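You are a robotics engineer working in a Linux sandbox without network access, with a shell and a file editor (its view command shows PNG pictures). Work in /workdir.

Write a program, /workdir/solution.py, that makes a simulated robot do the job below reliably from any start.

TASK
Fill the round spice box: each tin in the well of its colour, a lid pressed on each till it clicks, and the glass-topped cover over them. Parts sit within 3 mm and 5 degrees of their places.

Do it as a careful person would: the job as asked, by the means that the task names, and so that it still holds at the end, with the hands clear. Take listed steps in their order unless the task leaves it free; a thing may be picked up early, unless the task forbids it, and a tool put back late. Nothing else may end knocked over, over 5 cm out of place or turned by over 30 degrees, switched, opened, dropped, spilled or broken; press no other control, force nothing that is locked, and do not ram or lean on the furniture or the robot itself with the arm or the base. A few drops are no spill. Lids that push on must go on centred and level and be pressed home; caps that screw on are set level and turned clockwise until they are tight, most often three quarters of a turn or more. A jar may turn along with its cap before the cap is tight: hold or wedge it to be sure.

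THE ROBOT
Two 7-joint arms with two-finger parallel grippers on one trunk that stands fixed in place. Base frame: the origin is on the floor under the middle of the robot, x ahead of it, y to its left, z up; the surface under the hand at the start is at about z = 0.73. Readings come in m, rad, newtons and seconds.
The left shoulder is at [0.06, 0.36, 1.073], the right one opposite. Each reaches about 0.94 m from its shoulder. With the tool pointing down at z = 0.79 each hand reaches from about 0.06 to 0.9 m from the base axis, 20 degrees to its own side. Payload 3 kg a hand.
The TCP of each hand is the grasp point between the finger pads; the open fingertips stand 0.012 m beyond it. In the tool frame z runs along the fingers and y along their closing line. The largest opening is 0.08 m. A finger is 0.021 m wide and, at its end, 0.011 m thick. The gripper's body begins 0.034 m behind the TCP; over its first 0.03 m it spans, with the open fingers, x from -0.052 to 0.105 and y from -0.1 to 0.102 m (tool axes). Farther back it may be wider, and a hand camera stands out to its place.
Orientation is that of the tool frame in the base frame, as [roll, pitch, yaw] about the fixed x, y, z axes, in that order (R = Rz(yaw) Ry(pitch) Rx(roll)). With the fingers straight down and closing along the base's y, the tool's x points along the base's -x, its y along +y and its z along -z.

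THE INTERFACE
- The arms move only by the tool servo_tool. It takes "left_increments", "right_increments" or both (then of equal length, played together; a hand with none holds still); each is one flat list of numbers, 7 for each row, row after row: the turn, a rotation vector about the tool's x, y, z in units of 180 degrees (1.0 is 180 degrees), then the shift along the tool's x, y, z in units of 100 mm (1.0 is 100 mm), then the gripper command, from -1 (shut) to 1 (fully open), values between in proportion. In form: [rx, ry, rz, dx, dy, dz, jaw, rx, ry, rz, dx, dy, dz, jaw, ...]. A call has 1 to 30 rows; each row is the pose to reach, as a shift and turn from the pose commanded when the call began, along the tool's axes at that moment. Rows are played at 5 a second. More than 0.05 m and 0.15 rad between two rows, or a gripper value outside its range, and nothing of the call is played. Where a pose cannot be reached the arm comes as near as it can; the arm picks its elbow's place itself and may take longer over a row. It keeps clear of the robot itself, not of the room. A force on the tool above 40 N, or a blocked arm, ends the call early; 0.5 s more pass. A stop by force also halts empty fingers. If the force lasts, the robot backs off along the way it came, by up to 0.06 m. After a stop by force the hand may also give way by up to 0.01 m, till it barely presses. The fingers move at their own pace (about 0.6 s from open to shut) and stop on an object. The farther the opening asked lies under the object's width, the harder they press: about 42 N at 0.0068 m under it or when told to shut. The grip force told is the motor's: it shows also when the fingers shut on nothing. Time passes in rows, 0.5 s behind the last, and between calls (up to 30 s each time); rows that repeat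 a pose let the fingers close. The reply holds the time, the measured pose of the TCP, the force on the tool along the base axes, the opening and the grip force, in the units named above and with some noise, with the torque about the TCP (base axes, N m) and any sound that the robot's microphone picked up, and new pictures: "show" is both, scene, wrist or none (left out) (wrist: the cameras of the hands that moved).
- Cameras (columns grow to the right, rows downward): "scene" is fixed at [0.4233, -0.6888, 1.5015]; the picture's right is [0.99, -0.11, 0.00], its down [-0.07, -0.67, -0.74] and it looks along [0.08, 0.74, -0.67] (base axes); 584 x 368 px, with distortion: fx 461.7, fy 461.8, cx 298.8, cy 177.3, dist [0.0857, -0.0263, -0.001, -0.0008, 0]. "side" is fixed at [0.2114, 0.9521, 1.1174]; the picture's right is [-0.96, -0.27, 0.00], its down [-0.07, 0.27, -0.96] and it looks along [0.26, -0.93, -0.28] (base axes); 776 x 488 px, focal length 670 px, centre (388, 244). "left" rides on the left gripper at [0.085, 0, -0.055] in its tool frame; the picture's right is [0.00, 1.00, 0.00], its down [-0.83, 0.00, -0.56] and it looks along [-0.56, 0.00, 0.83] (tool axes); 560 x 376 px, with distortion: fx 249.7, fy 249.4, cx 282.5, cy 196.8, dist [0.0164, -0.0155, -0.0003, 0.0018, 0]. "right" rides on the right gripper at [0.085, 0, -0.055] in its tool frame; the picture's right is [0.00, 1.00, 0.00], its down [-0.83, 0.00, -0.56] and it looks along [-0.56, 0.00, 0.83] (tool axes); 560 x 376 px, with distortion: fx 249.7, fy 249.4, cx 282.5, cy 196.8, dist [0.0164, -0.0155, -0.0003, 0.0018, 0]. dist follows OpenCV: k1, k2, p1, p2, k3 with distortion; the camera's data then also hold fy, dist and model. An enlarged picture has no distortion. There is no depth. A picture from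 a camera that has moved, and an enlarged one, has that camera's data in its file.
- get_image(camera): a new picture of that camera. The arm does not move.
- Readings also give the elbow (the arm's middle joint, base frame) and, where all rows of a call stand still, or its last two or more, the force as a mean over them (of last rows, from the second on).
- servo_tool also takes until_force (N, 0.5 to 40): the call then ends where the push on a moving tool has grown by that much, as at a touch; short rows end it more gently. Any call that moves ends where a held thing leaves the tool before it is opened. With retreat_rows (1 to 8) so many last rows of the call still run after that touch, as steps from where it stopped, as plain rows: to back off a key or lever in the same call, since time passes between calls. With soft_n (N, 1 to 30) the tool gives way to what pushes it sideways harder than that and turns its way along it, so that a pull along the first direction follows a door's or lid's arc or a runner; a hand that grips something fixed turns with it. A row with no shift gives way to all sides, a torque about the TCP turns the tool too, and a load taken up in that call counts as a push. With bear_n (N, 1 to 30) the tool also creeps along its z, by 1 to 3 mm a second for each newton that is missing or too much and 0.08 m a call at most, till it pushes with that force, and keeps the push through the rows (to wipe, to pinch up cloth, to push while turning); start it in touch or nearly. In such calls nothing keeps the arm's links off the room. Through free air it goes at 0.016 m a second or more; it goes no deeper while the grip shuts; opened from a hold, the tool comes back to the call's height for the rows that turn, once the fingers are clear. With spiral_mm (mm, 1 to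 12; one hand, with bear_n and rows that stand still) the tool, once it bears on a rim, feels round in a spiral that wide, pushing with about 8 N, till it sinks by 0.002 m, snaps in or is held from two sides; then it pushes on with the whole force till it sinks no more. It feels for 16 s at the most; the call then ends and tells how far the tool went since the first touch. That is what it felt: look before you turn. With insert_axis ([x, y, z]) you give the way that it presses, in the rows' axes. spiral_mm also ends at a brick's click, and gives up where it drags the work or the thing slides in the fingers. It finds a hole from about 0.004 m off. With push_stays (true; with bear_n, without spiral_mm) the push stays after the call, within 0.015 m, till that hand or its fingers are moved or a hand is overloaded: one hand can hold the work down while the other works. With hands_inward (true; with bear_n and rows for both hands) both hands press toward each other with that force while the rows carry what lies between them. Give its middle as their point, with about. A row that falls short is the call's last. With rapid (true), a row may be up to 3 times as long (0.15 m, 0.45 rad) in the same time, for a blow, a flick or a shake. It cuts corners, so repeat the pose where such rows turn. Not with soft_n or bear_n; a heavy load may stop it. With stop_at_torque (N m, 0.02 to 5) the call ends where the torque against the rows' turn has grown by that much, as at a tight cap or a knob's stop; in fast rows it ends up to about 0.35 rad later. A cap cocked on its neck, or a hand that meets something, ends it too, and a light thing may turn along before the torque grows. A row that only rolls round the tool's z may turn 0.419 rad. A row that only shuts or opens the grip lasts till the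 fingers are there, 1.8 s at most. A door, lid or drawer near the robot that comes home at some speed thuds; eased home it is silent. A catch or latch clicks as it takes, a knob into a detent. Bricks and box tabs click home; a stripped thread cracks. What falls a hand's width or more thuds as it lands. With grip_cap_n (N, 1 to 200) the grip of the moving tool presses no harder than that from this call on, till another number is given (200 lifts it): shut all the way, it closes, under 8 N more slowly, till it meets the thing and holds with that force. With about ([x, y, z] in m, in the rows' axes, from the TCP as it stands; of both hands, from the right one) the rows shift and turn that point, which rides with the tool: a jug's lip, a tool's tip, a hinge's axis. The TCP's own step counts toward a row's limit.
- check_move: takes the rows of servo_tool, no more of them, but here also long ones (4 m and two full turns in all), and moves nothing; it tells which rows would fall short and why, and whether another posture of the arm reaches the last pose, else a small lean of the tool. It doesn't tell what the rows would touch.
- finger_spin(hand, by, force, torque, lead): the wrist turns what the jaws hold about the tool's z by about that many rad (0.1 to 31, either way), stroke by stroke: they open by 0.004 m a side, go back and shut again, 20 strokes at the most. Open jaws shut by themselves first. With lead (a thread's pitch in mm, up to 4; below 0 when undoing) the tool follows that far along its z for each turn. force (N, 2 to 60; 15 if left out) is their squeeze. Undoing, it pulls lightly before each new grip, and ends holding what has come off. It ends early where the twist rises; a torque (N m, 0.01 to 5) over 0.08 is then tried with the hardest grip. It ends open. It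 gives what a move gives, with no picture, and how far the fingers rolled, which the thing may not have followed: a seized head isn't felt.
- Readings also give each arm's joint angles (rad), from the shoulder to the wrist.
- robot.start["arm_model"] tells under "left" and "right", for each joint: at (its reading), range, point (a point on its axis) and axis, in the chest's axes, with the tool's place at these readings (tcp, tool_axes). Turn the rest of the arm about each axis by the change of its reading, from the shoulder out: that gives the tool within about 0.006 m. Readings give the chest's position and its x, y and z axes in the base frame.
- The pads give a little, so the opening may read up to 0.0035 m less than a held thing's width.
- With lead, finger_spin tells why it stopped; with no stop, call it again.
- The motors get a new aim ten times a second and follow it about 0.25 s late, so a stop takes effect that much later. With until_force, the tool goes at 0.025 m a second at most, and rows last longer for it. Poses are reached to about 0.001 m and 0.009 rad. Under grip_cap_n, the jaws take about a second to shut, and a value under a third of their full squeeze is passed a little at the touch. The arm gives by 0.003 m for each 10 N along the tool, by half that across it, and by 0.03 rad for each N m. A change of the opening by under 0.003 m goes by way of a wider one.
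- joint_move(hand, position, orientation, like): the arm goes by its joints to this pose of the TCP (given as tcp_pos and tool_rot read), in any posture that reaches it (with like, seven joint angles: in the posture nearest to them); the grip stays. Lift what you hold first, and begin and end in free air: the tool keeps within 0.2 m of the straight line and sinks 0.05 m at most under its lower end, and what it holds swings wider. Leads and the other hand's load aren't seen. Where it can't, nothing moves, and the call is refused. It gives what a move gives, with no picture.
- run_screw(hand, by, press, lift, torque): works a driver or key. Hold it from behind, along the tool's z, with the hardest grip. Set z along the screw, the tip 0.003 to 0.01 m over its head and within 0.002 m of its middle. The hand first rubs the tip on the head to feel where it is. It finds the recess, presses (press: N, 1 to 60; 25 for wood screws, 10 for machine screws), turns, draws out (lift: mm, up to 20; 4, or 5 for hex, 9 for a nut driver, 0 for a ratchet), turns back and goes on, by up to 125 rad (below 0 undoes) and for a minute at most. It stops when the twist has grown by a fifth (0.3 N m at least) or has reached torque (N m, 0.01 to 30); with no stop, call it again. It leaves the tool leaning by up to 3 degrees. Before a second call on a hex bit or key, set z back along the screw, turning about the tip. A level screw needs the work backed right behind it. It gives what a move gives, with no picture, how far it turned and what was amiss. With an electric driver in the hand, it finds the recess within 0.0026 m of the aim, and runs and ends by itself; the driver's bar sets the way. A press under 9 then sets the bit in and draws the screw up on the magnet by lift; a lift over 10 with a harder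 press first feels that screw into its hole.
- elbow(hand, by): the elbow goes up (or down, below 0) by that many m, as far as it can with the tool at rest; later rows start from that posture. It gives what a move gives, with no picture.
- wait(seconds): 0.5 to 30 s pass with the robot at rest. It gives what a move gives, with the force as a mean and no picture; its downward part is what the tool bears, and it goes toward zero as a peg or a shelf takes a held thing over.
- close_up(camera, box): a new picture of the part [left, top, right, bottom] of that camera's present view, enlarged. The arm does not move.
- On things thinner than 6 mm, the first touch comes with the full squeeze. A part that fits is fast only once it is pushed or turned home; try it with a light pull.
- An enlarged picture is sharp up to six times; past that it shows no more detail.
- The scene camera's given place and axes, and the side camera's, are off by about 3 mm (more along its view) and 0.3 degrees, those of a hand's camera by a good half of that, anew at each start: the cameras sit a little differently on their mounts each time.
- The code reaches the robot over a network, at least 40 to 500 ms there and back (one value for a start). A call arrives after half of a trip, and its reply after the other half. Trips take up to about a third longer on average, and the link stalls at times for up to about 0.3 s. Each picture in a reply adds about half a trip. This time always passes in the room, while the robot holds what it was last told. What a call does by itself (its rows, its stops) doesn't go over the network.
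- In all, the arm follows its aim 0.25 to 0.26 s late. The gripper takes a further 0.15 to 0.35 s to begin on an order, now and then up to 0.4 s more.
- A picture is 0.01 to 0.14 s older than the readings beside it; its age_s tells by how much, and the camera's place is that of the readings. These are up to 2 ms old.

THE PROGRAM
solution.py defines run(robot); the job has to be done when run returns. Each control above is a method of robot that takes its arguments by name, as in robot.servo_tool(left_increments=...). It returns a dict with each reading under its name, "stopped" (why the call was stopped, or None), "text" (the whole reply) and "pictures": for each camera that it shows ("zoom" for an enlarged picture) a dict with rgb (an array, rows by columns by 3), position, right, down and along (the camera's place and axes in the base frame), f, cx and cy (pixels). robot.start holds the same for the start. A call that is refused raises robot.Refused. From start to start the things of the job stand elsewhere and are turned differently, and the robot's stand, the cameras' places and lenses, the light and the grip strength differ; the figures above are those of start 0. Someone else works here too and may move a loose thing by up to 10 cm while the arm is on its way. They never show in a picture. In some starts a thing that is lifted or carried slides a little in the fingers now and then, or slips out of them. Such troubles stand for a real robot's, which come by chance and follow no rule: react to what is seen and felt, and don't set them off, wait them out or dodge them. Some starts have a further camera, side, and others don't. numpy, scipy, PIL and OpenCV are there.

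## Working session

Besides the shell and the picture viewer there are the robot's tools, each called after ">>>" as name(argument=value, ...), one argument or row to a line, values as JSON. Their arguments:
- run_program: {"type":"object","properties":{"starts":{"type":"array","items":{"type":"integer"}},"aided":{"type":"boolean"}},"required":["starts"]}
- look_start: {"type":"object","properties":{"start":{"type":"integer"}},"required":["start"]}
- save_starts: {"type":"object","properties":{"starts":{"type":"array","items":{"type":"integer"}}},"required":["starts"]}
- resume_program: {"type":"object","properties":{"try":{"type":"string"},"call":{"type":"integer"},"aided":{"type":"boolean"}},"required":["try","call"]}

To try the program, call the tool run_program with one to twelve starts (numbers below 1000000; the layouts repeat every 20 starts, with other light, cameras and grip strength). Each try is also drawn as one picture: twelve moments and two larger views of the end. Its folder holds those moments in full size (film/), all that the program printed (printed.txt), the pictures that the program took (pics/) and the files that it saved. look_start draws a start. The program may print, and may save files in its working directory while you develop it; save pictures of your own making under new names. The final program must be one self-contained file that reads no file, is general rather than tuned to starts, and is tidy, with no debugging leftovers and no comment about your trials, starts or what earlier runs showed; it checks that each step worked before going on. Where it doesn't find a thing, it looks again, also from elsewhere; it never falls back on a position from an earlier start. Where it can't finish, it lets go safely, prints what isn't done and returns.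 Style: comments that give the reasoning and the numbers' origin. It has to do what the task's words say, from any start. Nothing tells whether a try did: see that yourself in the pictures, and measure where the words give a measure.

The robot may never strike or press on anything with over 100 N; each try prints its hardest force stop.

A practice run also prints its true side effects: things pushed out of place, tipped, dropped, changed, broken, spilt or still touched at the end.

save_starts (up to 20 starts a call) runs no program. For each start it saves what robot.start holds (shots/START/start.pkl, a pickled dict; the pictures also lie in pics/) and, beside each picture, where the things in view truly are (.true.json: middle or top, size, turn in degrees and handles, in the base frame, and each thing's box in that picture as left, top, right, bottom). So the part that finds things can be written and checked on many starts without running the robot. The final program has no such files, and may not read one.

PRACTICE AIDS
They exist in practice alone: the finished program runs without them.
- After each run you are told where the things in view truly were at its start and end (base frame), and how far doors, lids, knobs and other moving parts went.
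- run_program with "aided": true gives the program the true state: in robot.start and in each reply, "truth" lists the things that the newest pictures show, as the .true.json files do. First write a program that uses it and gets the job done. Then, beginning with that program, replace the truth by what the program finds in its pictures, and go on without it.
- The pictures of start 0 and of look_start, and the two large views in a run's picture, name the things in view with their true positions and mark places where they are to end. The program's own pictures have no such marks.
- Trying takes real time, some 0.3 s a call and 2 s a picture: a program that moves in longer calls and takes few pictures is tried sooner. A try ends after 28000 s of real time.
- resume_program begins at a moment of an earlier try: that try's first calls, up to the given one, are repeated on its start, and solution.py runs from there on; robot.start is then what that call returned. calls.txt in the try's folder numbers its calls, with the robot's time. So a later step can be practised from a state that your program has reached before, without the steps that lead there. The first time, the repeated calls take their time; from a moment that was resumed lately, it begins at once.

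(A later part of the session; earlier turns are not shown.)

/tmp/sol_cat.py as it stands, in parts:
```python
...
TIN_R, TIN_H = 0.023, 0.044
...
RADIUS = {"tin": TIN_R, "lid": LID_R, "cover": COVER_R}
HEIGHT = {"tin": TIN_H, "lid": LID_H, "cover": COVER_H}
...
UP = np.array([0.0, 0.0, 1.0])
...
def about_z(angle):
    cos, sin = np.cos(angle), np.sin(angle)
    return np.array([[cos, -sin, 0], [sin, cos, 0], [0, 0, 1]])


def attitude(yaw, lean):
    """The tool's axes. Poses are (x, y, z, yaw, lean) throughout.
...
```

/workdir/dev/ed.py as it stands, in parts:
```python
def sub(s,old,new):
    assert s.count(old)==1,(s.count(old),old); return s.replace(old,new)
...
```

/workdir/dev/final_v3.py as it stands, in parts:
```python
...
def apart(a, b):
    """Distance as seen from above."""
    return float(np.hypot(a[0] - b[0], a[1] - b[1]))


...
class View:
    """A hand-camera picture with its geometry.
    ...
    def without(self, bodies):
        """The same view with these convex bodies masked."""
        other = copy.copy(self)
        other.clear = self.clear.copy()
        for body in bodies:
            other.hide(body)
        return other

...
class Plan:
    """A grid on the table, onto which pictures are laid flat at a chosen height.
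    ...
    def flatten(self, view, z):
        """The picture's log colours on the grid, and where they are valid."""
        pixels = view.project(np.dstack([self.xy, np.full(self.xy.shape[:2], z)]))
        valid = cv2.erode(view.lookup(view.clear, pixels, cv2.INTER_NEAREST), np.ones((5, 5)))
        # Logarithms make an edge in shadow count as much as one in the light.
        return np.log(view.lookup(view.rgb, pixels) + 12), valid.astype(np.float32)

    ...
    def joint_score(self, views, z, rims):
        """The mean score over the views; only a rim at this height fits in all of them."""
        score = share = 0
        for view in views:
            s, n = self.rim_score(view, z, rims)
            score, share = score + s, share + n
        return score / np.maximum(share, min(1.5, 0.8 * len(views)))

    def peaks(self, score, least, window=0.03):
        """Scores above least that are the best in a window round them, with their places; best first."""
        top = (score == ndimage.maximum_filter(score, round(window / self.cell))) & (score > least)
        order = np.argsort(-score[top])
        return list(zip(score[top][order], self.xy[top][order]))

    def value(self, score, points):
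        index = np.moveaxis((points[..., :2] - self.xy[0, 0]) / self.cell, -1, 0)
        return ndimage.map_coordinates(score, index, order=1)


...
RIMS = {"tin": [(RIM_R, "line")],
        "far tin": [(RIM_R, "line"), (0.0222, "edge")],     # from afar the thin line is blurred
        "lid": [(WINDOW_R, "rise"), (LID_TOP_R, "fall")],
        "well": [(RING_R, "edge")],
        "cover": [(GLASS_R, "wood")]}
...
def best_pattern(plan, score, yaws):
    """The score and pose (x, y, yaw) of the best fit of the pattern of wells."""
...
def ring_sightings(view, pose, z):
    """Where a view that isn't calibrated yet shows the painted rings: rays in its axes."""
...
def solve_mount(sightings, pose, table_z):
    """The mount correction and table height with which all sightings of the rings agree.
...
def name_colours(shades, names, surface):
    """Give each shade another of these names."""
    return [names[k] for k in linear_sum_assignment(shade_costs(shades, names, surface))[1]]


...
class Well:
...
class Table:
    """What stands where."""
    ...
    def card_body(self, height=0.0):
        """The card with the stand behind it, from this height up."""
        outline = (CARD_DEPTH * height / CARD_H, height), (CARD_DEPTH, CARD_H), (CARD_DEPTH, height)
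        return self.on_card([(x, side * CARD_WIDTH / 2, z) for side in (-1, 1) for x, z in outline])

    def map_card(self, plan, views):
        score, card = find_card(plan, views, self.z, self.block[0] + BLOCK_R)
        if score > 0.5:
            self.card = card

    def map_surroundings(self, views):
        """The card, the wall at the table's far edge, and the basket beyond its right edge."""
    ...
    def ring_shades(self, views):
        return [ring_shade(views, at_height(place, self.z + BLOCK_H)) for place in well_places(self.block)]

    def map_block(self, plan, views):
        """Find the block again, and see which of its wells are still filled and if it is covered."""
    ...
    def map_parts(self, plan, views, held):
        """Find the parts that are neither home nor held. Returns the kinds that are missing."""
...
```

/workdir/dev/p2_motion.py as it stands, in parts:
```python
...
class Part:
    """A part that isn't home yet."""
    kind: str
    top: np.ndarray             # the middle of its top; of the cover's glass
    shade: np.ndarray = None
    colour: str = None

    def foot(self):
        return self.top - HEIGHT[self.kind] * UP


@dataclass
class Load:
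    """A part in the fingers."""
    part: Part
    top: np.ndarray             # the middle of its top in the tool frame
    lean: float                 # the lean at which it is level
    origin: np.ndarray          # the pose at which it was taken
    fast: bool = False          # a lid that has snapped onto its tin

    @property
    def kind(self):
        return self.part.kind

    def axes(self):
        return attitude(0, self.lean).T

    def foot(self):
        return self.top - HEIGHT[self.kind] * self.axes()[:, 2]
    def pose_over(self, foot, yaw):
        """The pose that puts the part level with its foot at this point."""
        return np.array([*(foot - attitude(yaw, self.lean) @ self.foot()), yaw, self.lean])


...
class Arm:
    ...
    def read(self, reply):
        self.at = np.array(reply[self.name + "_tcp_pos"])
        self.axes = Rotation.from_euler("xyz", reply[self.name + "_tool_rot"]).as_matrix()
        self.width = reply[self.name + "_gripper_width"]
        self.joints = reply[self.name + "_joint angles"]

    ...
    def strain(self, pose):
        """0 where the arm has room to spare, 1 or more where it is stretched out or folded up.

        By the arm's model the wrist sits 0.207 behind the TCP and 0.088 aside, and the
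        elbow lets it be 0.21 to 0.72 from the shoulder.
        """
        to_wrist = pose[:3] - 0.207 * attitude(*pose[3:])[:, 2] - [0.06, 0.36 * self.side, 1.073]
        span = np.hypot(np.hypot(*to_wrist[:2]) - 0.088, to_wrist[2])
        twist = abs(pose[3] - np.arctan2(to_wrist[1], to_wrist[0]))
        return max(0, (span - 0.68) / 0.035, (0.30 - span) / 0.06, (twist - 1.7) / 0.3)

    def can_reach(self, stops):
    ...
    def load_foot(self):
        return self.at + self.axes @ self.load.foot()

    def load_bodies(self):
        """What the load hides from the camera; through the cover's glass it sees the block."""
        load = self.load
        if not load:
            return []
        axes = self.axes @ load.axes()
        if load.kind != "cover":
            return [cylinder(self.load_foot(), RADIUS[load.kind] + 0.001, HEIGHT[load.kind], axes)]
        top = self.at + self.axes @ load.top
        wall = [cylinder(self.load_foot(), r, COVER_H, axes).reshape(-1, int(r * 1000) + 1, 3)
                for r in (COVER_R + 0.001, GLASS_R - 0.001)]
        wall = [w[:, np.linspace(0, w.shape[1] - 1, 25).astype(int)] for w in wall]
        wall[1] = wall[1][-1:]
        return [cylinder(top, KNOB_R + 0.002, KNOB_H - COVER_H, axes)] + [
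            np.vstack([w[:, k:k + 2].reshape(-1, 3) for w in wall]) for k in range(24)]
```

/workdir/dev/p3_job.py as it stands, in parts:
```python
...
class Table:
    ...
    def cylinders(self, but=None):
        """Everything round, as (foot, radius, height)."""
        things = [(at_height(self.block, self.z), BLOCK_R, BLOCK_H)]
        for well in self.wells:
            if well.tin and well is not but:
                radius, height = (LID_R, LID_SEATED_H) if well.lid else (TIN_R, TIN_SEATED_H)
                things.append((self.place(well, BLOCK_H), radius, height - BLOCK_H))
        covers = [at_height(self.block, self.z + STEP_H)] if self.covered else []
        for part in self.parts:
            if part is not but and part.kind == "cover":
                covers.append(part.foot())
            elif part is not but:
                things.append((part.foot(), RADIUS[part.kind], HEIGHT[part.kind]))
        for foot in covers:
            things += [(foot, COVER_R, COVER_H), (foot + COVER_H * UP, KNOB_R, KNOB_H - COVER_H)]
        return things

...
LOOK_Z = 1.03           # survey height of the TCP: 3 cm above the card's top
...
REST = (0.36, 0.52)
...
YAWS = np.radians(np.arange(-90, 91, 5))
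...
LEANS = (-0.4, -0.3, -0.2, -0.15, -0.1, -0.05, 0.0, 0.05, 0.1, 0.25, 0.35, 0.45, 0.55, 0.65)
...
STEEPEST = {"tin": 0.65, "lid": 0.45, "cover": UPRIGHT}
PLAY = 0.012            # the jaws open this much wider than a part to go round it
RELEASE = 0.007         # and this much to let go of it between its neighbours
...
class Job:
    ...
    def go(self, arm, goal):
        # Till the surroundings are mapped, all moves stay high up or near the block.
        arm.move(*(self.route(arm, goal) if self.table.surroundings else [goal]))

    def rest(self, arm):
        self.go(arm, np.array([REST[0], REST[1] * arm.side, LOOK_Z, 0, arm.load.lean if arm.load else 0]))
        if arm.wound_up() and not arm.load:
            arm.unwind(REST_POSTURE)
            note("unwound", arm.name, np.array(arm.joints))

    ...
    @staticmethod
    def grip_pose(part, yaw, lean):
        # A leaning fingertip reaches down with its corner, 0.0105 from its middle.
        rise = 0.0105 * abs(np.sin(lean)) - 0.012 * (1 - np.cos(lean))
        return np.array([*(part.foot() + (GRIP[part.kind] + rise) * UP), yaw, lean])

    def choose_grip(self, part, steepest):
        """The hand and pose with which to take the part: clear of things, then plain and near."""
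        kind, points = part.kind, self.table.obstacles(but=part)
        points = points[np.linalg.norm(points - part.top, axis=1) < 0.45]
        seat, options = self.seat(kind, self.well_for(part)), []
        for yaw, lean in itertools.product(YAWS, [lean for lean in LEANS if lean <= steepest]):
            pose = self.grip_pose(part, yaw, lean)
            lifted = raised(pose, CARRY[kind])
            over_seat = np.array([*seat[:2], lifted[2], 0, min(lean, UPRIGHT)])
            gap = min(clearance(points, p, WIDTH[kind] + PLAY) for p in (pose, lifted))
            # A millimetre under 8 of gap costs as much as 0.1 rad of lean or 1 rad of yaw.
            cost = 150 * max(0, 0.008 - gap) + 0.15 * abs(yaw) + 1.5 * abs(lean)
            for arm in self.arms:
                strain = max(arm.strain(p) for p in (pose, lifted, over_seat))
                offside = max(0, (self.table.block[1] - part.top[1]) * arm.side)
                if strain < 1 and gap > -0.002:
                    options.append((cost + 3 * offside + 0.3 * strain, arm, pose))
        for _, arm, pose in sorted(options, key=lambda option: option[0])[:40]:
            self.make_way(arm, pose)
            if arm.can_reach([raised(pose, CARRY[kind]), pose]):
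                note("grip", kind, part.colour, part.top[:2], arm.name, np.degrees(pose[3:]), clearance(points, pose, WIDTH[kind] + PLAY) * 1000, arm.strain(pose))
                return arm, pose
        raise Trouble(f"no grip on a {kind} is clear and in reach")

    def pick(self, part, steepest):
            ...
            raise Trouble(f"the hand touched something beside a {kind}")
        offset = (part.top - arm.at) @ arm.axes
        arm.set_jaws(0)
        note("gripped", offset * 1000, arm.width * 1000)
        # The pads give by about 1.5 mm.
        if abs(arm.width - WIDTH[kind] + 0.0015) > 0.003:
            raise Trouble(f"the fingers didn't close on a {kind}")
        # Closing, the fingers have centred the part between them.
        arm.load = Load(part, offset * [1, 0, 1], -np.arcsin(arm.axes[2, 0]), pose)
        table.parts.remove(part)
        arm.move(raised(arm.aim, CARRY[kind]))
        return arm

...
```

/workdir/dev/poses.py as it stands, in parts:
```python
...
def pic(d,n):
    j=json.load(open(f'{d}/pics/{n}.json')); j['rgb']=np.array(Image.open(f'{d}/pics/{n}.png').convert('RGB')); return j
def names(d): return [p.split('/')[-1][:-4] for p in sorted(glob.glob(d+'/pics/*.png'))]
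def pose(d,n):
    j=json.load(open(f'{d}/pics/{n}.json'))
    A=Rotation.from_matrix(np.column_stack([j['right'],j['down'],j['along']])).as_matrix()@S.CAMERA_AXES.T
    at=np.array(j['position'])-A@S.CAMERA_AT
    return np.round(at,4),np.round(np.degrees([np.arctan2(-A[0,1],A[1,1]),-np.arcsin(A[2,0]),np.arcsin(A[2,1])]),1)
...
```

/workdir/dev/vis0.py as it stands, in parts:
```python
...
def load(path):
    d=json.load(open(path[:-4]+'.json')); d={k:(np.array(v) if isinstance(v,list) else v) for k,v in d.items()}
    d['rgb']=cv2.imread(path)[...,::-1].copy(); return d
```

View /workdir/dev/tmp173.png

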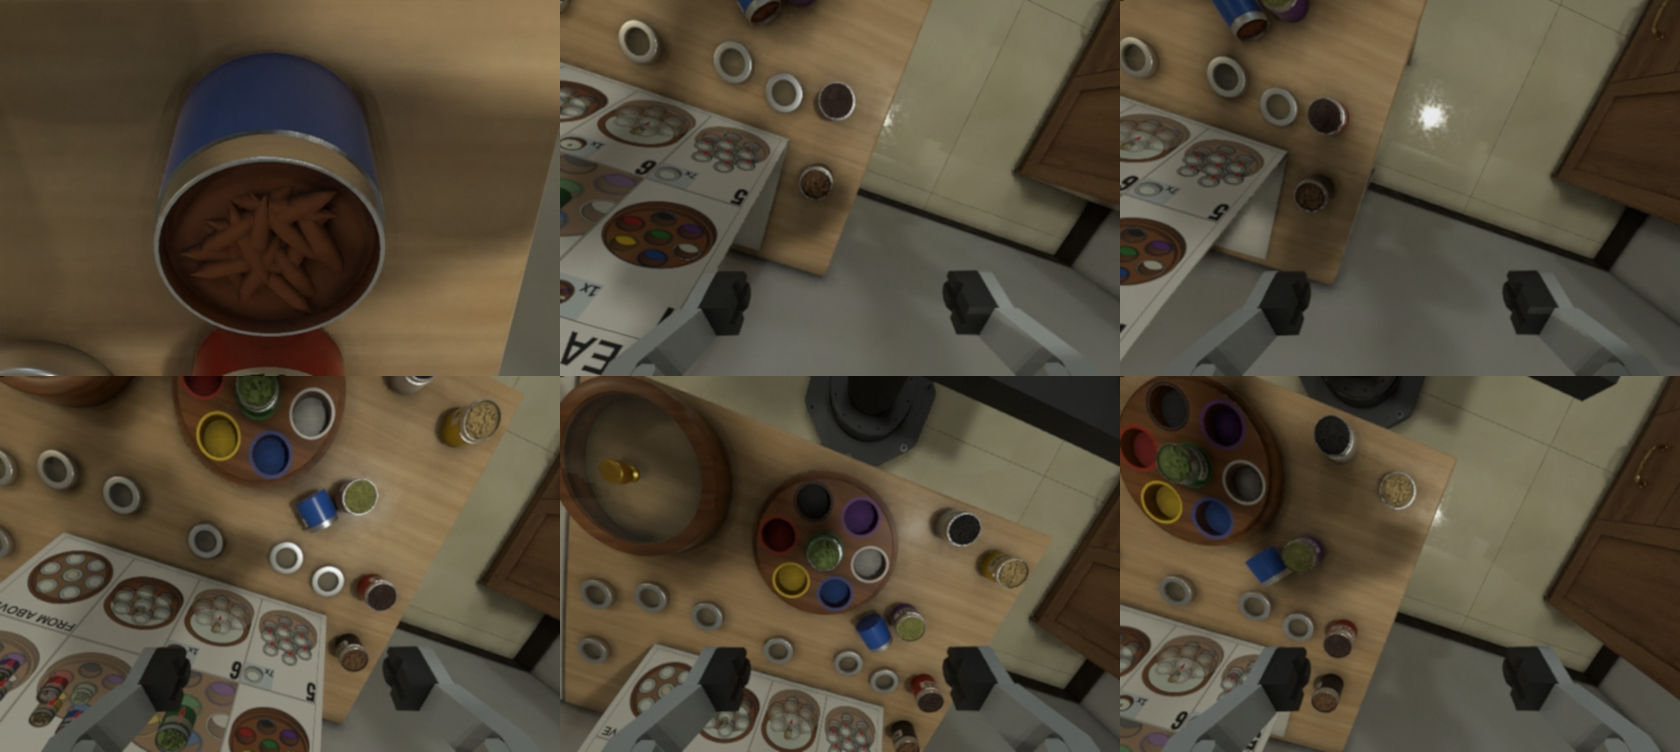

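```bash
cd /workdir; ls runs | sed 's/_start.*//' | uniq -c | tr '\n' ' '; echo; for f in runs/*/printed.txt; do n=$(grep -c "slipped out" $f); if [ $n -gt 0 ]; then echo -n "$(basename $(dirname $f)):$(grep "slipped out" $f | awk '{print $4}' | tr '\n' ',') "; fi; done
```

```text
      1 002       1 003       1 004       1 005       1 006      12 007       8 008       1 009       3 010       6 011       1 012       1 013       1 014       1 015       6 016       1 017       6 018      10 019      10 020       1 021       1 022      10 023       2 024      10 025       2 026      10 027 
009_start41:slipped,slipped, 010_start41:tin,tin, 020_start120:lid,cover, 020_start125:tin, 020_start127:tin, 022_start129:cover, 023_start132:tin, 023_start135:tin,tin, 023_start136:tin, 023_start139:tin,tin,cover, 024_start141:cover, 024_start142:cover, 025_start161:tin,tin, 025_start162:tin, 025_start166:lid, 027_start170:tin, 027_start173:tin, 027_start174:tin,tin,tin,tin,lid, 027_start175:lid, 027_start176:tin, 
```

```bash
cd /workdir && cat dev/p9_dev.py dev/build.sh dev/ed.py dev/p8_deaf.py dev/replay.py dev/poses.py; df -h /workdir | tail -1; nproc
```

```text
# ---- dev hooks
import pickle as _pk, time as _time
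_T, _N, _LINES, _LOUD = [0.0], [0], [], [False]
def note(*a):
    def f(x):
        if isinstance(x, np.ndarray): return '[' + ' '.join(f'{v:.3f}' if abs(x).max() < 1 and a[0] == 'grip' else f'{v:.2f}' for v in x) + ']'
        return f'{x:.2f}' if isinstance(x, (float, np.floating)) else str(x)
    line = ' '.join([f'{_T[0]:.0f}', f'#{_N[0]}', *map(f, a)]); _LINES.append(line)
    if _LOUD[0]: print(line)
class _Rec:
    def __init__(s, robot):
        s.r, s.start, s.Refused, s.log = robot, robot.start, robot.Refused, []
        s.log.append(('start', {}, s.strip(robot.start)))
    def strip(s, r):
        r = dict(r)
        r['pictures'] = {k: dict(p, rgb=cv2.imencode('.png', p['rgb'])[1]) for k, p in (r.get('pictures') or {}).items()}
        return r
    def __getattr__(s, n):
        def call(**kw):
            r = getattr(s.r, n)(**kw); _T[0] = r.get('time', _T[0]) or _T[0]
            s.log.append((n, kw, s.strip(r))); _N[0] += 1
            for l in r['text'].split('\n'):
                if l.startswith('heard') and 'snap' not in l: note('HEARD', l)
            return r
        return call
_run = run
def run(robot):
    if type(robot).__name__ == 'Replay': return _run(robot)
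    rec = _Rec(robot); t0 = _time.time()
    try: _run(rec)
    finally:
        open('notes.txt', 'w').write('\n'.join(_LINES) + '\n')
        _pk.dump(rec.log, open('log.pkl', 'wb'))
        print(f'troubles {sum("TROUBLE" in l for l in _LINES)} calls {len(rec.log)} pictures {sum(len(l[2]["pictures"]) for l in rec.log)} real {_time.time()-t0:.0f}s cpu {_time.process_time():.0f}s')
#!/bin/sh
# dev build: parts + dev hooks
cd /workdir/dev; cat p0_head.py p1_vision.py p2_motion.py p3_job.py p9_dev.py > ../solution.py; python3 -m py_compile ../solution.py && wc -l ../solution.py
def sub(s,old,new):
    assert s.count(old)==1,(s.count(old),old); return s.replace(old,new)
def span(s,a,b,new):
    i=s.index(a); j=s.index(b,i); return s[:i]+new+s[j:]


# ---- practice only: pretend that some clicks weren't heard
_press, _seen = Job.press_home, []
def _deaf_press(self, arm, seat, yaw):
    load = arm.load; new = not any(l is load for l in _seen)
    if new and load.kind == "lid": _seen.append(load)
    done = _press(self, arm, seat, yaw)
    if new and load.kind == "lid" and len(_seen) in (1, 3, 5, 7) and done:
        load.fast = False; note("IMITATED deaf"); return False
    return done
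Job.press_home = _deaf_press
from data import *
def loadlog(d):
    L=pickle.load(open(glob.glob(f'/workdir/runs/{d}*/log.pkl')[0],'rb'))
    return L
def full(r):
    r=dict(r); r['pictures']={k:dict(p,rgb=cv2.imdecode(p['rgb'],1)) for k,p in r['pictures'].items()}; return r
class End(Exception): pass
class Replay:
    replaying=True
    class Refused(Exception): pass
    def __init__(s,d,stop=10**9):
        s.L=loadlog(d); s.i=0; s.start=full(s.L[0][2]); s.stop=stop
    def __getattr__(s,n):
        def call(**kw):
            s.i+=1
            if s.i>=len(s.L) or s.i>s.stop: raise End('end')
            if s.L[s.i][0]!=n: raise End(f'diverged at {s.i}: {n} vs {s.L[s.i][0]}')
            return full(s.L[s.i][2])
        return call
import json,sys,glob,numpy as np
sys.path.insert(0,'/workdir/dev')
import final_v2 as S
from PIL import Image
from scipy.spatial.transform import Rotation
def pic(d,n):
    j=json.load(open(f'{d}/pics/{n}.json')); j['rgb']=np.array(Image.open(f'{d}/pics/{n}.png').convert('RGB')); return j
def names(d): return [p.split('/')[-1][:-4] for p in sorted(glob.glob(d+'/pics/*.png'))]
def pose(d,n):
    j=json.load(open(f'{d}/pics/{n}.json'))
    A=Rotation.from_matrix(np.column_stack([j['right'],j['down'],j['along']])).as_matrix()@S.CAMERA_AXES.T
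    at=np.array(j['position'])-A@S.CAMERA_AT
    return np.round(at,4),np.round(np.degrees([np.arctan2(-A[0,1],A[1,1]),-np.arcsin(A[2,0]),np.arcsin(A[2,1])]),1)
if __name__=='__main__':
    d=sys.argv[1]; N=names(d)
    # last few zooms before each later survey
    for i in range(30,len(N)-1):
        if 'zoom' in N[i] and 'zoom' not in N[i+1]:
            print('--')
            for n in N[i-int(sys.argv[2]):i+1]: print(n,*pose(d,n))
/dev/vda        252G  4.2G   77G   6% /
2
```

```bash
cd /workdir/dev && mkdir -p keep173 && cp -r ../runs/027_start173/* keep173/
cat > t40.py <<'E'
import sys,pickle,numpy as np,cv2
sys.path.insert(0,'/workdir/dev')
import final_v3 as S
from poses import pic,names
d='/workdir/dev/keep173'; N=names(d)
print(N)
E
python3 t40.py | tr -d "'," | fold -w 200; python3 - <<'E'
import pickle,glob
f=glob.glob('/workdir/shots/*/start.pkl')[0]
s=pickle.load(open(f,'rb'))
for k,j in enumerate(s['arm_model']['left']['joints'] if 'joints' in s['arm_model']['left'] else [s['arm_model']['left']]): print(j)
E
```

```text
[000_left 000_right 000_scene 000_side 006_left 008_left 012_right 014_right 017_zoom 019_zoom 022_zoom 026_zoom 028_zoom 031_zoom 033_left 036_left 038_left 040_left 043_left 045_right 047_right 051_
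right 053_right 056_right 061_zoom 069_zoom 078_zoom 081_zoom 092_left 095_left 097_left 099_left 101_left 104_right 106_right 110_right 112_right 114_right 117_left 119_left 122_left 124_left 127_lef
t 129_right 131_right 134_right 137_right 139_right 142_left 144_left 147_left 149_left 152_left 154_right 156_right 159_right 162_right 164_right 168_zoom 176_zoom 183_zoom 187_zoom 193_zoom 201_zoom
 204_zoom 211_zoom 219_zoom 222_zoom 228_zoom 236_zoom 239_zoom 246_zoom 253_zoom 256_left 259_left 261_left 263_left 265_left 267_right 269_right 272_right 274_right 277_right 279_left 281_left 284_l
eft 286_left 289_left 291_right 293_right 297_right 299_right 301_right 304_left 306_left 310_left 312_left 314_left 316_right 318_right 321_right 324_right 326_right 328_left 330_left 333_left 335_le
ft 337_left 340_right 342_right 345_right 347_right 349_right 351_left 354_left 357_left 359_left 361_left 363_right 365_right 368_right 370_right 372_right 375_left 377_left 380_left 382_left 384_lef
t 386_right 388_right 391_right 393_right 395_right 398_left 400_left 403_left 405_left 407_left 409_right 411_right 414_right 416_right 418_right 421_left 423_left 426_left 428_left 430_left 432_righ
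t 434_right 437_right 439_right 441_right]
{'at': [0.07173, -0.03613, 0.02478, 2.1691, 0.00105, 1.00863, 0.09634], 'range': [[-2.86234, 2.86234], [-1.72788, 1.72788], [-2.86234, 2.86234], [0.10472, 3.03687], [-2.86234, 2.86234], [-0.57596, 3.12414], [-3.64774, 2.07694]], 'point': [[0.06, 0.36, 0.0], [0.06, 0.36, 0.0], [0.0486, 0.3608, 0.3158], [0.1307, 0.3529, 0.3188], [0.4979, 0.3174, 0.1839], [0.4979, 0.3174, 0.1839], [0.5854, 0.309, 0.0769]], 'axis': [[0.0, 0.0, -1.0], [0.0717, 0.9974, 0.0], [0.036, -0.0026, -0.9993], [0.0964, 0.9953, 0.0009], [-0.8422, 0.0811, 0.533], [0.0959, 0.9954, 0.0001], [0.0, 0.0, 1.0]], 'slides': [False, False, False, False, False, False, False], 'tcp': [0.5855, 0.309, -0.0231], 'tool_axes': [[-1.0, -0.0003, 0.0], [-0.0003, 1.0, 0.0], [0.0, 0.0, -1.0]]}
```

```bash
cd /workdir/dev && cat > t40.py <<'E'
import sys,pickle,numpy as np,cv2
sys.path.insert(0,'/workdir/dev')
import final_v3 as S
from poses import pic,names
d='/workdir/dev/keep173'; N=names(d)[4:]
z0=np.zeros(6)
T=S.Table()
plan=S.Plan((0.15,-0.55),(1.0,0.55),0.0015)
V=[S.View(pic(d,n),z0,0.08) for n in N[:4]]
sc,T.block=S.best_pattern(plan,plan.joint_score(V,T.z+S.BLOCK_H,S.RIMS['well']),np.radians(np.arange(0,60,2)))
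T.map_card(plan,V)
mounts={}; rings=[]
for side,ns in (('right',N[4:7]),('left',N[7:10])):
    vs=[S.View(pic(d,n),z0,0.08) for n in ns]
    s=[x for v in vs for x in S.ring_sightings(v,T.block,T.z+S.BLOCK_H)]
    mounts[side],T.z,T.block,miss=S.solve_mount(s,T.block,0.73); rings+=vs
T.wells=[S.Well(n) for n in S.name_colours(T.ring_shades(rings),list(S.COLOURS),0)]
surv=[n for n in N[10:] if 'zoom' not in n]
sets=[surv[k:k+10] for k in range(0,len(surv),10)]
pickle.dump((T,mounts,sets),open('s173.pkl','wb'))
plan=S.Plan(T.card[:2]-(0.55,0.48),T.card[:2]+(0.2,0.48),0.0015)
print(T.card,T.block)
for k,ns in enumerate(sets):
    for w in T.wells: w.tin=(k>=1 and w.colour=='green') or (k>=4 and w.colour!='blue')
    views=[S.View(pic(d,n),mounts[n.split('_')[1]],0.08).without([T.card_body()]) for n in ns]
    T.map_surroundings(views)
    m=T.map_parts(plan,views,[])
    sc=plan.joint_score(views,T.z+S.TIN_H,S.RIMS['far tin'])
    print(k,m,[(p.colour,np.round(p.top[:2],3).tolist(),round(float(plan.value(sc,p.top[None])[0]),2)) for p in T.parts if p.kind=='tin'], 'at fallen', round(float(sc[np.linalg.norm(plan.xy-(0.539,0.141),axis=2)<0.03].max()),2))
print(T.spots.min(0),T.spots.max(0))
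E
python3 t40.py
```

```text
[0.6975     0.0125     0.02617994] [0.43574894 0.02447813 0.56226889]
0 [] [('white', [0.343, 0.189], 0.83), ('red', [0.619, 0.275], 0.76), ('green', [0.422, 0.182], 0.73), ('blue', [0.538, 0.276], 0.73), ('yellow', [0.374, 0.284], 0.72), ('black', [0.73, 0.282], 0.68), ('purple', [0.503, 0.186], 0.6)] at fallen 0.08
1 ['tin'] [('white', [0.343, 0.189], 0.83), ('red', [0.619, 0.275], 0.75), ('black', [0.73, 0.282], 0.66), ('yellow', [0.374, 0.284], 0.64), ('purple', [0.503, 0.188], 0.58)] at fallen 0.29
2 ['tin'] [('white', [0.344, 0.191], 0.84), ('red', [0.619, 0.275], 0.77), ('yellow', [0.374, 0.284], 0.67), ('black', [0.73, 0.282], 0.67), ('purple', [0.505, 0.188], 0.57)] at fallen 0.34
3 ['tin'] [('white', [0.344, 0.189], 0.84), ('red', [0.619, 0.275], 0.75), ('yellow', [0.374, 0.284], 0.67), ('black', [0.73, 0.284], 0.67), ('purple', [0.503, 0.186], 0.57)] at fallen 0.34
4 ['tin'] [] at fallen 0.34
5 ['tin'] [] at fallen 0.33
6 ['tin'] [] at fallen 0.35
7 ['tin'] [] at fallen 0.36
8 ['tin'] [] at fallen 0.33
9 ['tin'] [] at fallen 0.34
10 ['tin'] [] at fallen 0.34
11 ['tin'] [] at fallen 0.35
[ 0.3975     -0.3165      0.72858304] [0.7475     0.3085     0.72858304]
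```

```bash
cd /workdir/dev && cat > t41.py <<'E'
import sys,pickle,numpy as np,cv2
sys.path.insert(0,'/workdir/dev')
import final_v3 as S
from poses import pic,names
d='/workdir/dev/keep173'
T,mounts,sets=pickle.load(open('s173.pkl','rb'))
for k,ns in enumerate(sets):
    if k not in (1,4,5,6): continue
    plan=S.Plan(T.card[:2]-(0.55,0.48),T.card[:2]+(0.2,0.48),0.0015)
    for w in T.wells: w.tin=(k>=1 and w.colour=='green') or (k>=4 and w.colour!='blue')
    views=[S.View(pic(d,n),mounts[n.split('_')[1]],0.08) for n in ns]
    T.map_card(plan,views)
    views=[v.without([T.card_body()]) for v in views]
    T.map_surroundings(views)
    T.map_block(plan,views)
    m=T.map_parts(plan,views,[])
    sc=plan.joint_score(views,T.z+S.TIN_H,S.RIMS['far tin'])
    print(k,m,[(np.round(xy,3).tolist(),round(float(s),2)) for s,xy in plan.peaks(sc,0.3) if S.apart(xy,T.block)>0.1][:12])
    if k in (1,4):
        ims=[];vs=[]
        for v in views:
            im,va=plan.flatten(v,T.z+S.TIN_R); ims.append(im); vs.append(va)
        ims=np.array(ims); vs=np.array(vs)>0
        ch=np.stack([ims[...,0]-ims[...,1],ims[...,2]-ims[...,1]],-1)
        inside=(abs(plan.xy-T.spots.mean(0)[:2])<(T.spots.max(0)-T.spots.min(0))[:2]/2).all(2)
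        out=[]
        for c,va in zip(ch,vs):
            m=va&inside
            wood=np.median(c[m],axis=0) if m.sum()>100 else np.array([.25,-.4]); print(np.round(wood,2),m.sum(),end=' ')
            out.append(np.where(va,np.linalg.norm(c-wood,axis=2),9))
        print()
        o=np.min(out,axis=0); o[vs.sum(0)<2]=0
        mean=np.exp((ims*vs[...,None]).sum(0)/np.maximum(vs.sum(0),1)[...,None])-12
        cv2.imwrite(f'm{k%2}.png',np.hstack([mean[...,::-1].clip(0,255)*1.4,np.dstack([(o*600).clip(0,255)]*3)]).clip(0,255).astype(np.uint8))
cv2.imwrite('tmp173.png',np.vstack([cv2.imread('m1.png'),cv2.imread('m0.png')]))
E
python3 t41.py
```

```text
1 ['tin'] [([0.343, 0.189], 0.83), ([0.619, 0.275], 0.75), ([0.73, 0.282], 0.66), ([0.374, 0.284], 0.64), ([0.503, 0.188], 0.58), ([0.635, -0.453], 0.31), ([0.229, 0.108], 0.3)]
[ 0.17 -0.33] 23356 [ 0.18 -0.34] 22638 [ 0.18 -0.33] 66067 [ 0.18 -0.34] 77751 [ 0.18 -0.35] 45072 [ 0.21 -0.35] 50220 [ 0.21 -0.35] 51813 [ 0.22 -0.37] 75370 [ 0.22 -0.38] 77120 [ 0.22 -0.37] 57171 
4 ['tin'] [([0.559, -0.463], 0.38), ([0.243, -0.016], 0.37), ([0.538, 0.144], 0.35)]
[ 0.18 -0.33] 35099 [ 0.18 -0.34] 35396 [ 0.17 -0.33] 80710 [ 0.18 -0.33] 65472 [ 0.18 -0.35] 56161 [ 0.21 -0.35] 35265 [ 0.21 -0.35] 36107 [ 0.21 -0.37] 78997 [ 0.21 -0.37] 65224 [ 0.22 -0.37] 55400 
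5 ['tin'] [([0.56, -0.462], 0.37), ([0.537, 0.146], 0.33)]
6 ['tin'] [([0.538, 0.146], 0.35), ([0.446, -0.459], 0.33)]
```

View /workdir/dev/tmp173.png

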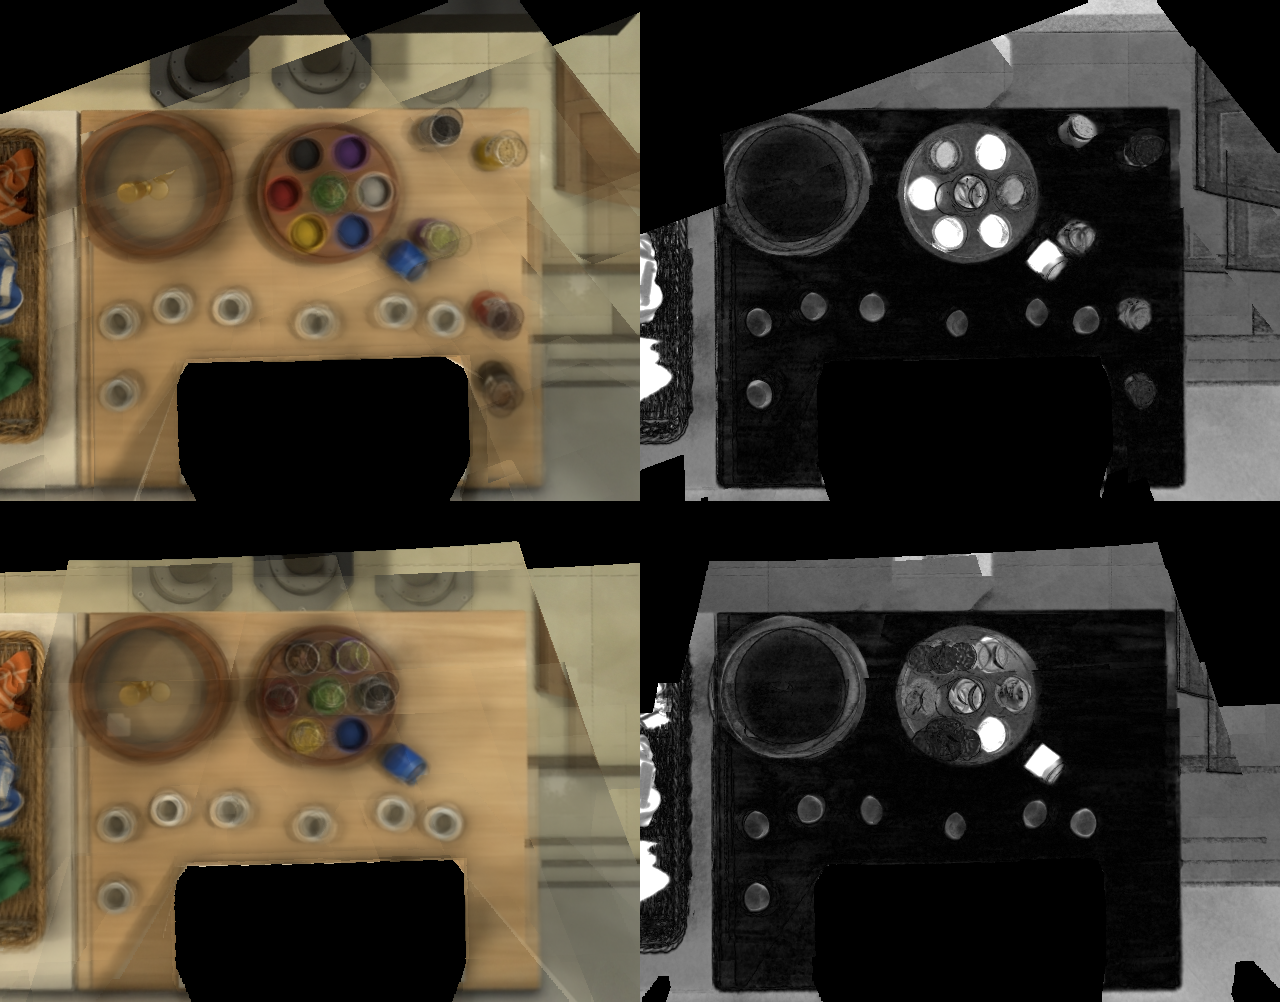

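```bash
cd /workdir/dev && mkdir -p old6 && cp p*.py old6/ && grep -n "note(" p0_head.py p1_vision.py p2_motion.py p3_job.py | cut -c1-200; grep -n "^class \|^def " p2_motion.py p3_job.py; cat data.py truth.py mont.py | head -60
```

```text
p1_vision.py:280:    note("load", (x[:3] - top) * 1000, np.degrees(x[3] - lean), fits)
p1_vision.py:322:    note("block fits", fits, seen)
p3_job.py:38:        note("card", score, card * 1000)
p3_job.py:48:        note("edges", (far - foot[0]) * 1000, (left - foot[1]) * 1000, (right - foot[1]) * 1000)
p3_job.py:110:        note("block", best, self.block * 1000, "turn", np.array(misfits), "tins", tins, "lids", lids)
p3_job.py:127:            note(kind, count, [round(float(v), 2) for v, _ in peaks[:count + 2]])
p3_job.py:227:            note("unwound", arm.name, np.array(arm.joints))
p3_job.py:291:        note("mount", arm.name, mount[:3] * 1000, z * 1000, miss * 1000)
p3_job.py:361:                note("grip", kind, part.colour, part.top[:2], arm.name, np.degrees(pose[3:]), clearance(points, pose, WIDTH[kind] + PLAY) * 1000, arm.strain(pose))
p3_job.py:378:        note("seen", (top - part.top)[:2] * 1000)
p3_job.py:384:            note("shade", part.colour, part.shade - shade(COLOURS[part.colour][1]))
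p3_job.py:390:        note("gripped", offset * 1000, arm.width * 1000)
p3_job.py:433:            note("tin at", None if seen is None else (seen - rim)[:2] * 1000)
p3_job.py:440:        note("block", (pose - table.block) * 1000)
p3_job.py:477:        note("left at", None if seen is None else (seen - top)[:2] * 1000)
p3_job.py:496:            note("  miss", miss * 1000, touched or "")
p3_job.py:502:            note("  press", stopped, load.fast, (arm.load_foot() - seat) * 1000)
p3_job.py:532:        note("stand down", foot[:2] * 1000, np.degrees(yaw))
p3_job.py:536:        note("  stood", touched, (arm.load_foot() - foot) * 1000)
p3_job.py:595:                note("TROUBLE", trouble)
p2_motion.py:5:class Trouble(Exception):
p2_motion.py:9:class OutOfReach(Trouble):
p2_motion.py:13:def raised(pose, by):
p2_motion.py:17:def between(start, end, step, turn_step):
p2_motion.py:25:class Part:
p2_motion.py:37:class Load:
p2_motion.py:66:def clearance(points, pose, opening, load=None):
p2_motion.py:86:class Arm:
p3_job.py:6:class Well:
p3_job.py:12:class Table:
p3_job.py:189:class Job:
p3_job.py:608:def run(robot):
import sys,glob,pickle,numpy as np,cv2,time
sys.path.insert(0,'/workdir/dev')
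from mont import mont
def loadsrc(*parts):
    import types
    m=types.ModuleType('sol'); sys.modules['sol']=m
    src=''.join(open(f'/workdir/dev/{p}.py').read() for p in parts); open('/tmp/sol_cat.py','w').write(src)
    exec(compile(src,'/tmp/sol_cat.py','exec'),m.__dict__); return m
def survey(s):
    log,T=pickle.load(open(glob.glob(f'/workdir/runs/00[78]_start{s}/log.pkl')[0],'rb'))
    return log,T
def grabbed(S,d):
    out=[]
    for n,i,vd,a,r in pickle.load(open(f'/tmp/grab_{d}.pkl','rb')):
        v=S.View.__new__(S.View); v.__dict__.update(vd); v.rgb=np.float32(v.rgb); out.append((n,i,v,a,r))
    return out
def draw(S,v,rims,n=48):
    im=np.uint8(np.clip(1.3*v.rgb[...,::-1]*(0.6+0.4*v.clear[...,None]),0,255)).copy()
    for c,A,r,_ in rims:
        for u in v.project(c+r*S.unit_circle(n)@A.T): cv2.circle(im,(int(u[0]+.5),int(u[1]+.5)),1,(0,255,0),-1)
    return im
import json,glob,numpy as np
def truth(i):
    T={}; lids={}
    for f in glob.glob(f'/workdir/shots/{i%20}/pics/*.true.json'):
        for t in json.load(open(f))['things']:
            if t['name']=='window lid': lids[tuple(t['centre'])]=t
            else: T[t['name']]=t
    return T,list(lids.values())
import cv2, numpy as np, sys
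def mont(files, out, cols, scale=1.0, labels=None):
    ims=[cv2.imread(f) if isinstance(f,str) else f for f in files]
    ims=[cv2.resize(i,None,fx=scale,fy=scale,interpolation=cv2.INTER_AREA if scale<1 else cv2.INTER_CUBIC) for i in ims]
    h=max(i.shape[0] for i in ims); w=max(i.shape[1] for i in ims)
    rows=(len(ims)+cols-1)//cols
    M=np.zeros((rows*h,cols*w,3),np.uint8)
    for k,i in enumerate(ims):
        r,c=divmod(k,cols); M[r*h:r*h+i.shape[0],c*w:c*w+i.shape[1]]=i
        if labels: cv2.putText(M,str(labels[k]),(c*w+4,r*h+16),0,0.55,(0,255,255),1,cv2.LINE_AA)
    cv2.imwrite(out,M)
```

```bash
cd /workdir/dev && cat > e1.py <<'E'
from ed import *
s=open('p2_motion.py').read()
s=sub(s,'''    colour: str = None

    def foot(self):
        return self.top - HEIGHT[self.kind] * UP
''','''    colour: str = None
    heading: float = None       # of a tin that has fallen on its side: the way that its top faces

    @property
    def fallen(self):
        return self.heading is not None

    def axis(self):
        return about_z(self.heading)[:, 0] if self.fallen else UP

    def foot(self):
        return self.top - HEIGHT[self.kind] * self.axis()

    def bounds(self):
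        """The upright cylinder round it, as (foot, radius, height)."""
        if self.fallen:
            return (self.top + self.foot()) / 2 - TIN_R * UP, np.hypot(TIN_R, TIN_H / 2), 2 * TIN_R
        return self.foot(), RADIUS[self.kind], HEIGHT[self.kind]


# Beyond these leans the hand's back or its camera would come within 1 cm of the table.
LEAN_LIMITS = (-1.0, 0.65)
''')
s=sub(s,'''        """The pose that puts the part level with its foot at this point."""
        return np.array([*(foot - attitude(yaw, self.lean) @ self.foot()), yaw, self.lean])
''','''        """The pose that stands the part on this point: level, or as nearly so as the hand can lean."""
        lean = np.clip(self.lean, *LEAN_LIMITS)
        foot = foot + RADIUS[self.kind] * abs(np.sin(self.lean - lean)) * UP
        return np.array([*(foot - attitude(yaw, lean) @ self.foot()), yaw, lean])
''')
s=sub(s,'''        elbow lets it be 0.21 to 0.72 from the shoulder.
''','''        elbow lets it be 0.21 to 0.72 from the shoulder. It turns from -3.65 to 2.08.
''')
s=sub(s,'''        twist = abs(pose[3] - np.arctan2(to_wrist[1], to_wrist[0]))
        return max(0, (span - 0.68) / 0.035, (0.30 - span) / 0.06, (twist - 1.7) / 0.3)
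''','''        twist = pose[3] - np.arctan2(to_wrist[1], to_wrist[0])
        return max(0, (span - 0.68) / 0.035, (0.30 - span) / 0.06, (twist - 1.7) / 0.3, (-3.2 - twist) / 0.3)
''')
s=sub(s,'''    def load_bodies(self):
''','''    def load_lowest(self):
        """The level of the load's lowest edge."""
        axis = self.axes @ self.load.axes()[:, 2]
        return self.load_foot()[2] - RADIUS[self.load.kind] * np.hypot(*axis[:2])

    def load_bodies(self):
''')
open('p2_motion.py','w').write(s)

s=open('p3_job.py').read()
s=sub(s,'''                things.append((part.foot(), RADIUS[part.kind], HEIGHT[part.kind]))
''','''                things.append(part.bounds())
''')
s=sub(s,'''PLAY = 0.012 ''','''# A fallen tin is taken across its wall, at one of these turns from its heading and leans.
# Leaning over to the other limit then brings it to within 0.57 rad of upright; up to about
# 0.8 it settles on its foot by itself.
FALLEN_GRIPS = [(np.pi, lean) for lean in (0.55, 0.4, 0.2, 0.0)] + [(0, lean) for lean in (-0.8, -0.6, -0.4)]
PLAY = 0.012 ''')
s=sub(s,'''        self.go(arm, np.array([REST[0], REST[1] * arm.side, LOOK_Z, 0, arm.load.lean if arm.load else 0]))
''','''        lean = np.clip(arm.load.lean, *LEAN_LIMITS) if arm.load else 0
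        self.go(arm, np.array([REST[0], REST[1] * arm.side, LOOK_Z, 0, lean]))
''')
s=sub(s,'''    def grip_pose(part, yaw, lean):
''','''    def grips(part, steepest):
        """The ways to take the part: yaw, lean, and how far that lean is from the best."""
        if part.fallen:
            return [(part.heading + turn + 2 * np.pi * n, lean, abs(0.55 - lean if turn else 0.95 + lean))
                    for turn, lean in FALLEN_GRIPS for n in (-1, 0)]
        return [(yaw, lean, abs(lean)) for yaw in YAWS for lean in LEANS if lean <= steepest]

    @staticmethod
    def grip_pose(part, yaw, lean):
        if part.fallen:
            # Near the top, so that the hand stays high when it stands the tin up.
            return np.array([*(part.top - 0.01 * part.axis() + 0.005 * UP), yaw, lean])
''')
s=sub(s,'''        for yaw, lean in itertools.product(YAWS, [lean for lean in LEANS if lean <= steepest]):
''','''        for yaw, lean, tilt in self.grips(part, steepest):
''')
s=sub(s,"0.15 * abs(yaw) + 1.5 * abs(lean)","0.15 * abs(yaw) + 1.5 * tilt")
s=sub(s,'''        arm.load = Load(part, offset * [1, 0, 1], -np.arcsin(arm.axes[2, 0]), pose)
''','''        axis = part.axis() @ arm.axes
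        arm.load = Load(part, offset * [1, 0, 1], np.arctan2(-axis[0], -axis[2]), pose)
''')
open('p3_job.py','w').write(s)
E
python3 e1.py && grep -n "def pick" -A42 p3_job.py && grep -n "def free_spot" -A42 p3_job.py
```

```text
381:    def pick(self, part, steepest):
382-        """Take the part and lift it. Returns the arm that holds it."""
383-        table, kind = self.table, part.kind
384-        arm, pose = self.choose_grip(part, steepest)
385-        table.z = arm.table_z
386-        part.top[2] = table.z + HEIGHT[kind]
387-        arm.jaw = WIDTH[kind] + PLAY
388-        # Leaning toward the camera lowers it by about 0.1 m a radian.
389-        self.travel(arm, np.array([*pose[:2], table.z + HOVER[kind] + 0.1 * max(0, pose[4]), *pose[3:]]))
390-        view = arm.look(cylinder(part.foot(), RADIUS[kind] + 0.012, HEIGHT[kind]))
391-        top = measure(view.without(table.bodies(part.top[2], but=part)), kind, part.top, 0.01)
392-        if top is None:
393-            raise Trouble(f"a {kind} is no longer where it was seen")
394-        note("seen", (top - part.top)[:2] * 1000)
395-        shift, part.top = (top - part.top)[:2], top
396-        if kind == "tin":
397-            seen = table.read_shade(part, [view])
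398-            part.shade = part.shade if seen is None else seen
399-            table.name_tins([])
400-            note("shade", part.colour, part.shade - shade(COLOURS[part.colour][1]))
401-        pose = self.grip_pose(part, *pose[3:])
402-        if arm.lower(pose[2] + 0.03, 4, shift) or arm.lower(pose[2], 4, 0.5 * (top - arm.at)[:2]):
403-            raise Trouble(f"the hand touched something beside a {kind}")
404-        offset = (part.top - arm.at) @ arm.axes
405-        arm.set_jaws(0)
406-        note("gripped", offset * 1000, arm.width * 1000)
407-        # The pads give by about 1.5 mm.
408-        if abs(arm.width - WIDTH[kind] + 0.0015) > 0.003:
409-            raise Trouble(f"the fingers didn't close on a {kind}")
410-        # Closing, the fingers have centred the part between them.
411-        axis = part.axis() @ arm.axes
412-        arm.load = Load(part, offset * [1, 0, 1], np.arctan2(-axis[0], -axis[2]), pose)
413-        table.parts.remove(part)
414-        arm.move(raised(arm.aim, CARRY[kind]))
415-        return arm
416-
417-    def fetch(self, part):
418-        """Pick the part; one that only a steep grip gets out of its corner is taken a second time."""
419-        arm = self.pick(part, STEEPEST[part.kind])
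420-        if arm.load.origin[4] > UPRIGHT:
421-            self.stand_down(arm)
422-            arm = self.pick(part, UPRIGHT)
423-        return arm
531:    def free_spot(self, arm):
532-        """The spot and yaw nearest to where the load was taken at which it can be stood down.
533-
534-        There must also be room to take it again with an upright hand, by twice the map's error.
535-        """
536-        load, points = arm.load, self.table.obstacles()
537-        spots = sorted(self.table.spots, key=lambda spot: apart(spot, load.origin))
538-        for spot, yaw in itertools.product(spots, (load.origin[3], 0.0)):
539-            poses = load.pose_over(spot, yaw), np.array([*(spot + GRIP[load.kind] * UP), yaw, 0])
540-            if all(arm.strain(pose) < 0.8 and clearance(points, pose, WIDTH[load.kind] + PLAY, held) > 0.012
541-                   for pose, held in zip(poses, (load, None))):
542-                return at_height(spot, arm.table_z), yaw
543-        raise Trouble(f"there is no room to stand a {load.kind} down")
544-
545-    def stand_down(self, arm, slack=SLACK):
546-        """Stand the load on the table, to take it afresh or to have the hand free to look round."""
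547-        load, kind = arm.load, arm.load.kind
548-        foot, yaw = self.free_spot(arm)
549-        note("stand down", foot[:2] * 1000, np.degrees(yaw))
550-        standing = load.pose_over(foot, yaw)
551-        self.travel(arm, raised(standing, CARRY[kind]))
552-        touched = arm.lower(standing[2] + 0.015, 4) or arm.press(standing[2] - 0.01, 4)
553-        note("  stood", touched, (arm.load_foot() - foot) * 1000)
554-        if touched and arm.load_foot()[2] > foot[2] + slack:
555-            arm.look_at_load()
556-        if touched and arm.load_foot()[2] < foot[2] + slack:
557-            load.part.top = at_height(arm.load_foot(), foot[2] + HEIGHT[kind])
558-            self.table.parts.append(load.part)
559-            arm.load = None
560-            arm.set_jaws(WIDTH[kind] + PLAY)
561-        arm.move(raised(arm.aim, CARRY[kind]))
562-        if arm.load:
563-            raise Trouble(f"a {kind} couldn't be stood down")
564-
565-    # ................................................................ the order
566-
567-    def next_part(self):
568-        """Tins in the card's order, then lids from left to right, then the cover."""
569-        table = self.table
570-        kind = ("tin" if not all(well.tin for well in table.wells) else
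571-                "lid" if not all(well.lid for well in table.wells) else "cover")
572-        parts = [part for part in table.parts if part.kind == kind]
573-        if not parts:
```

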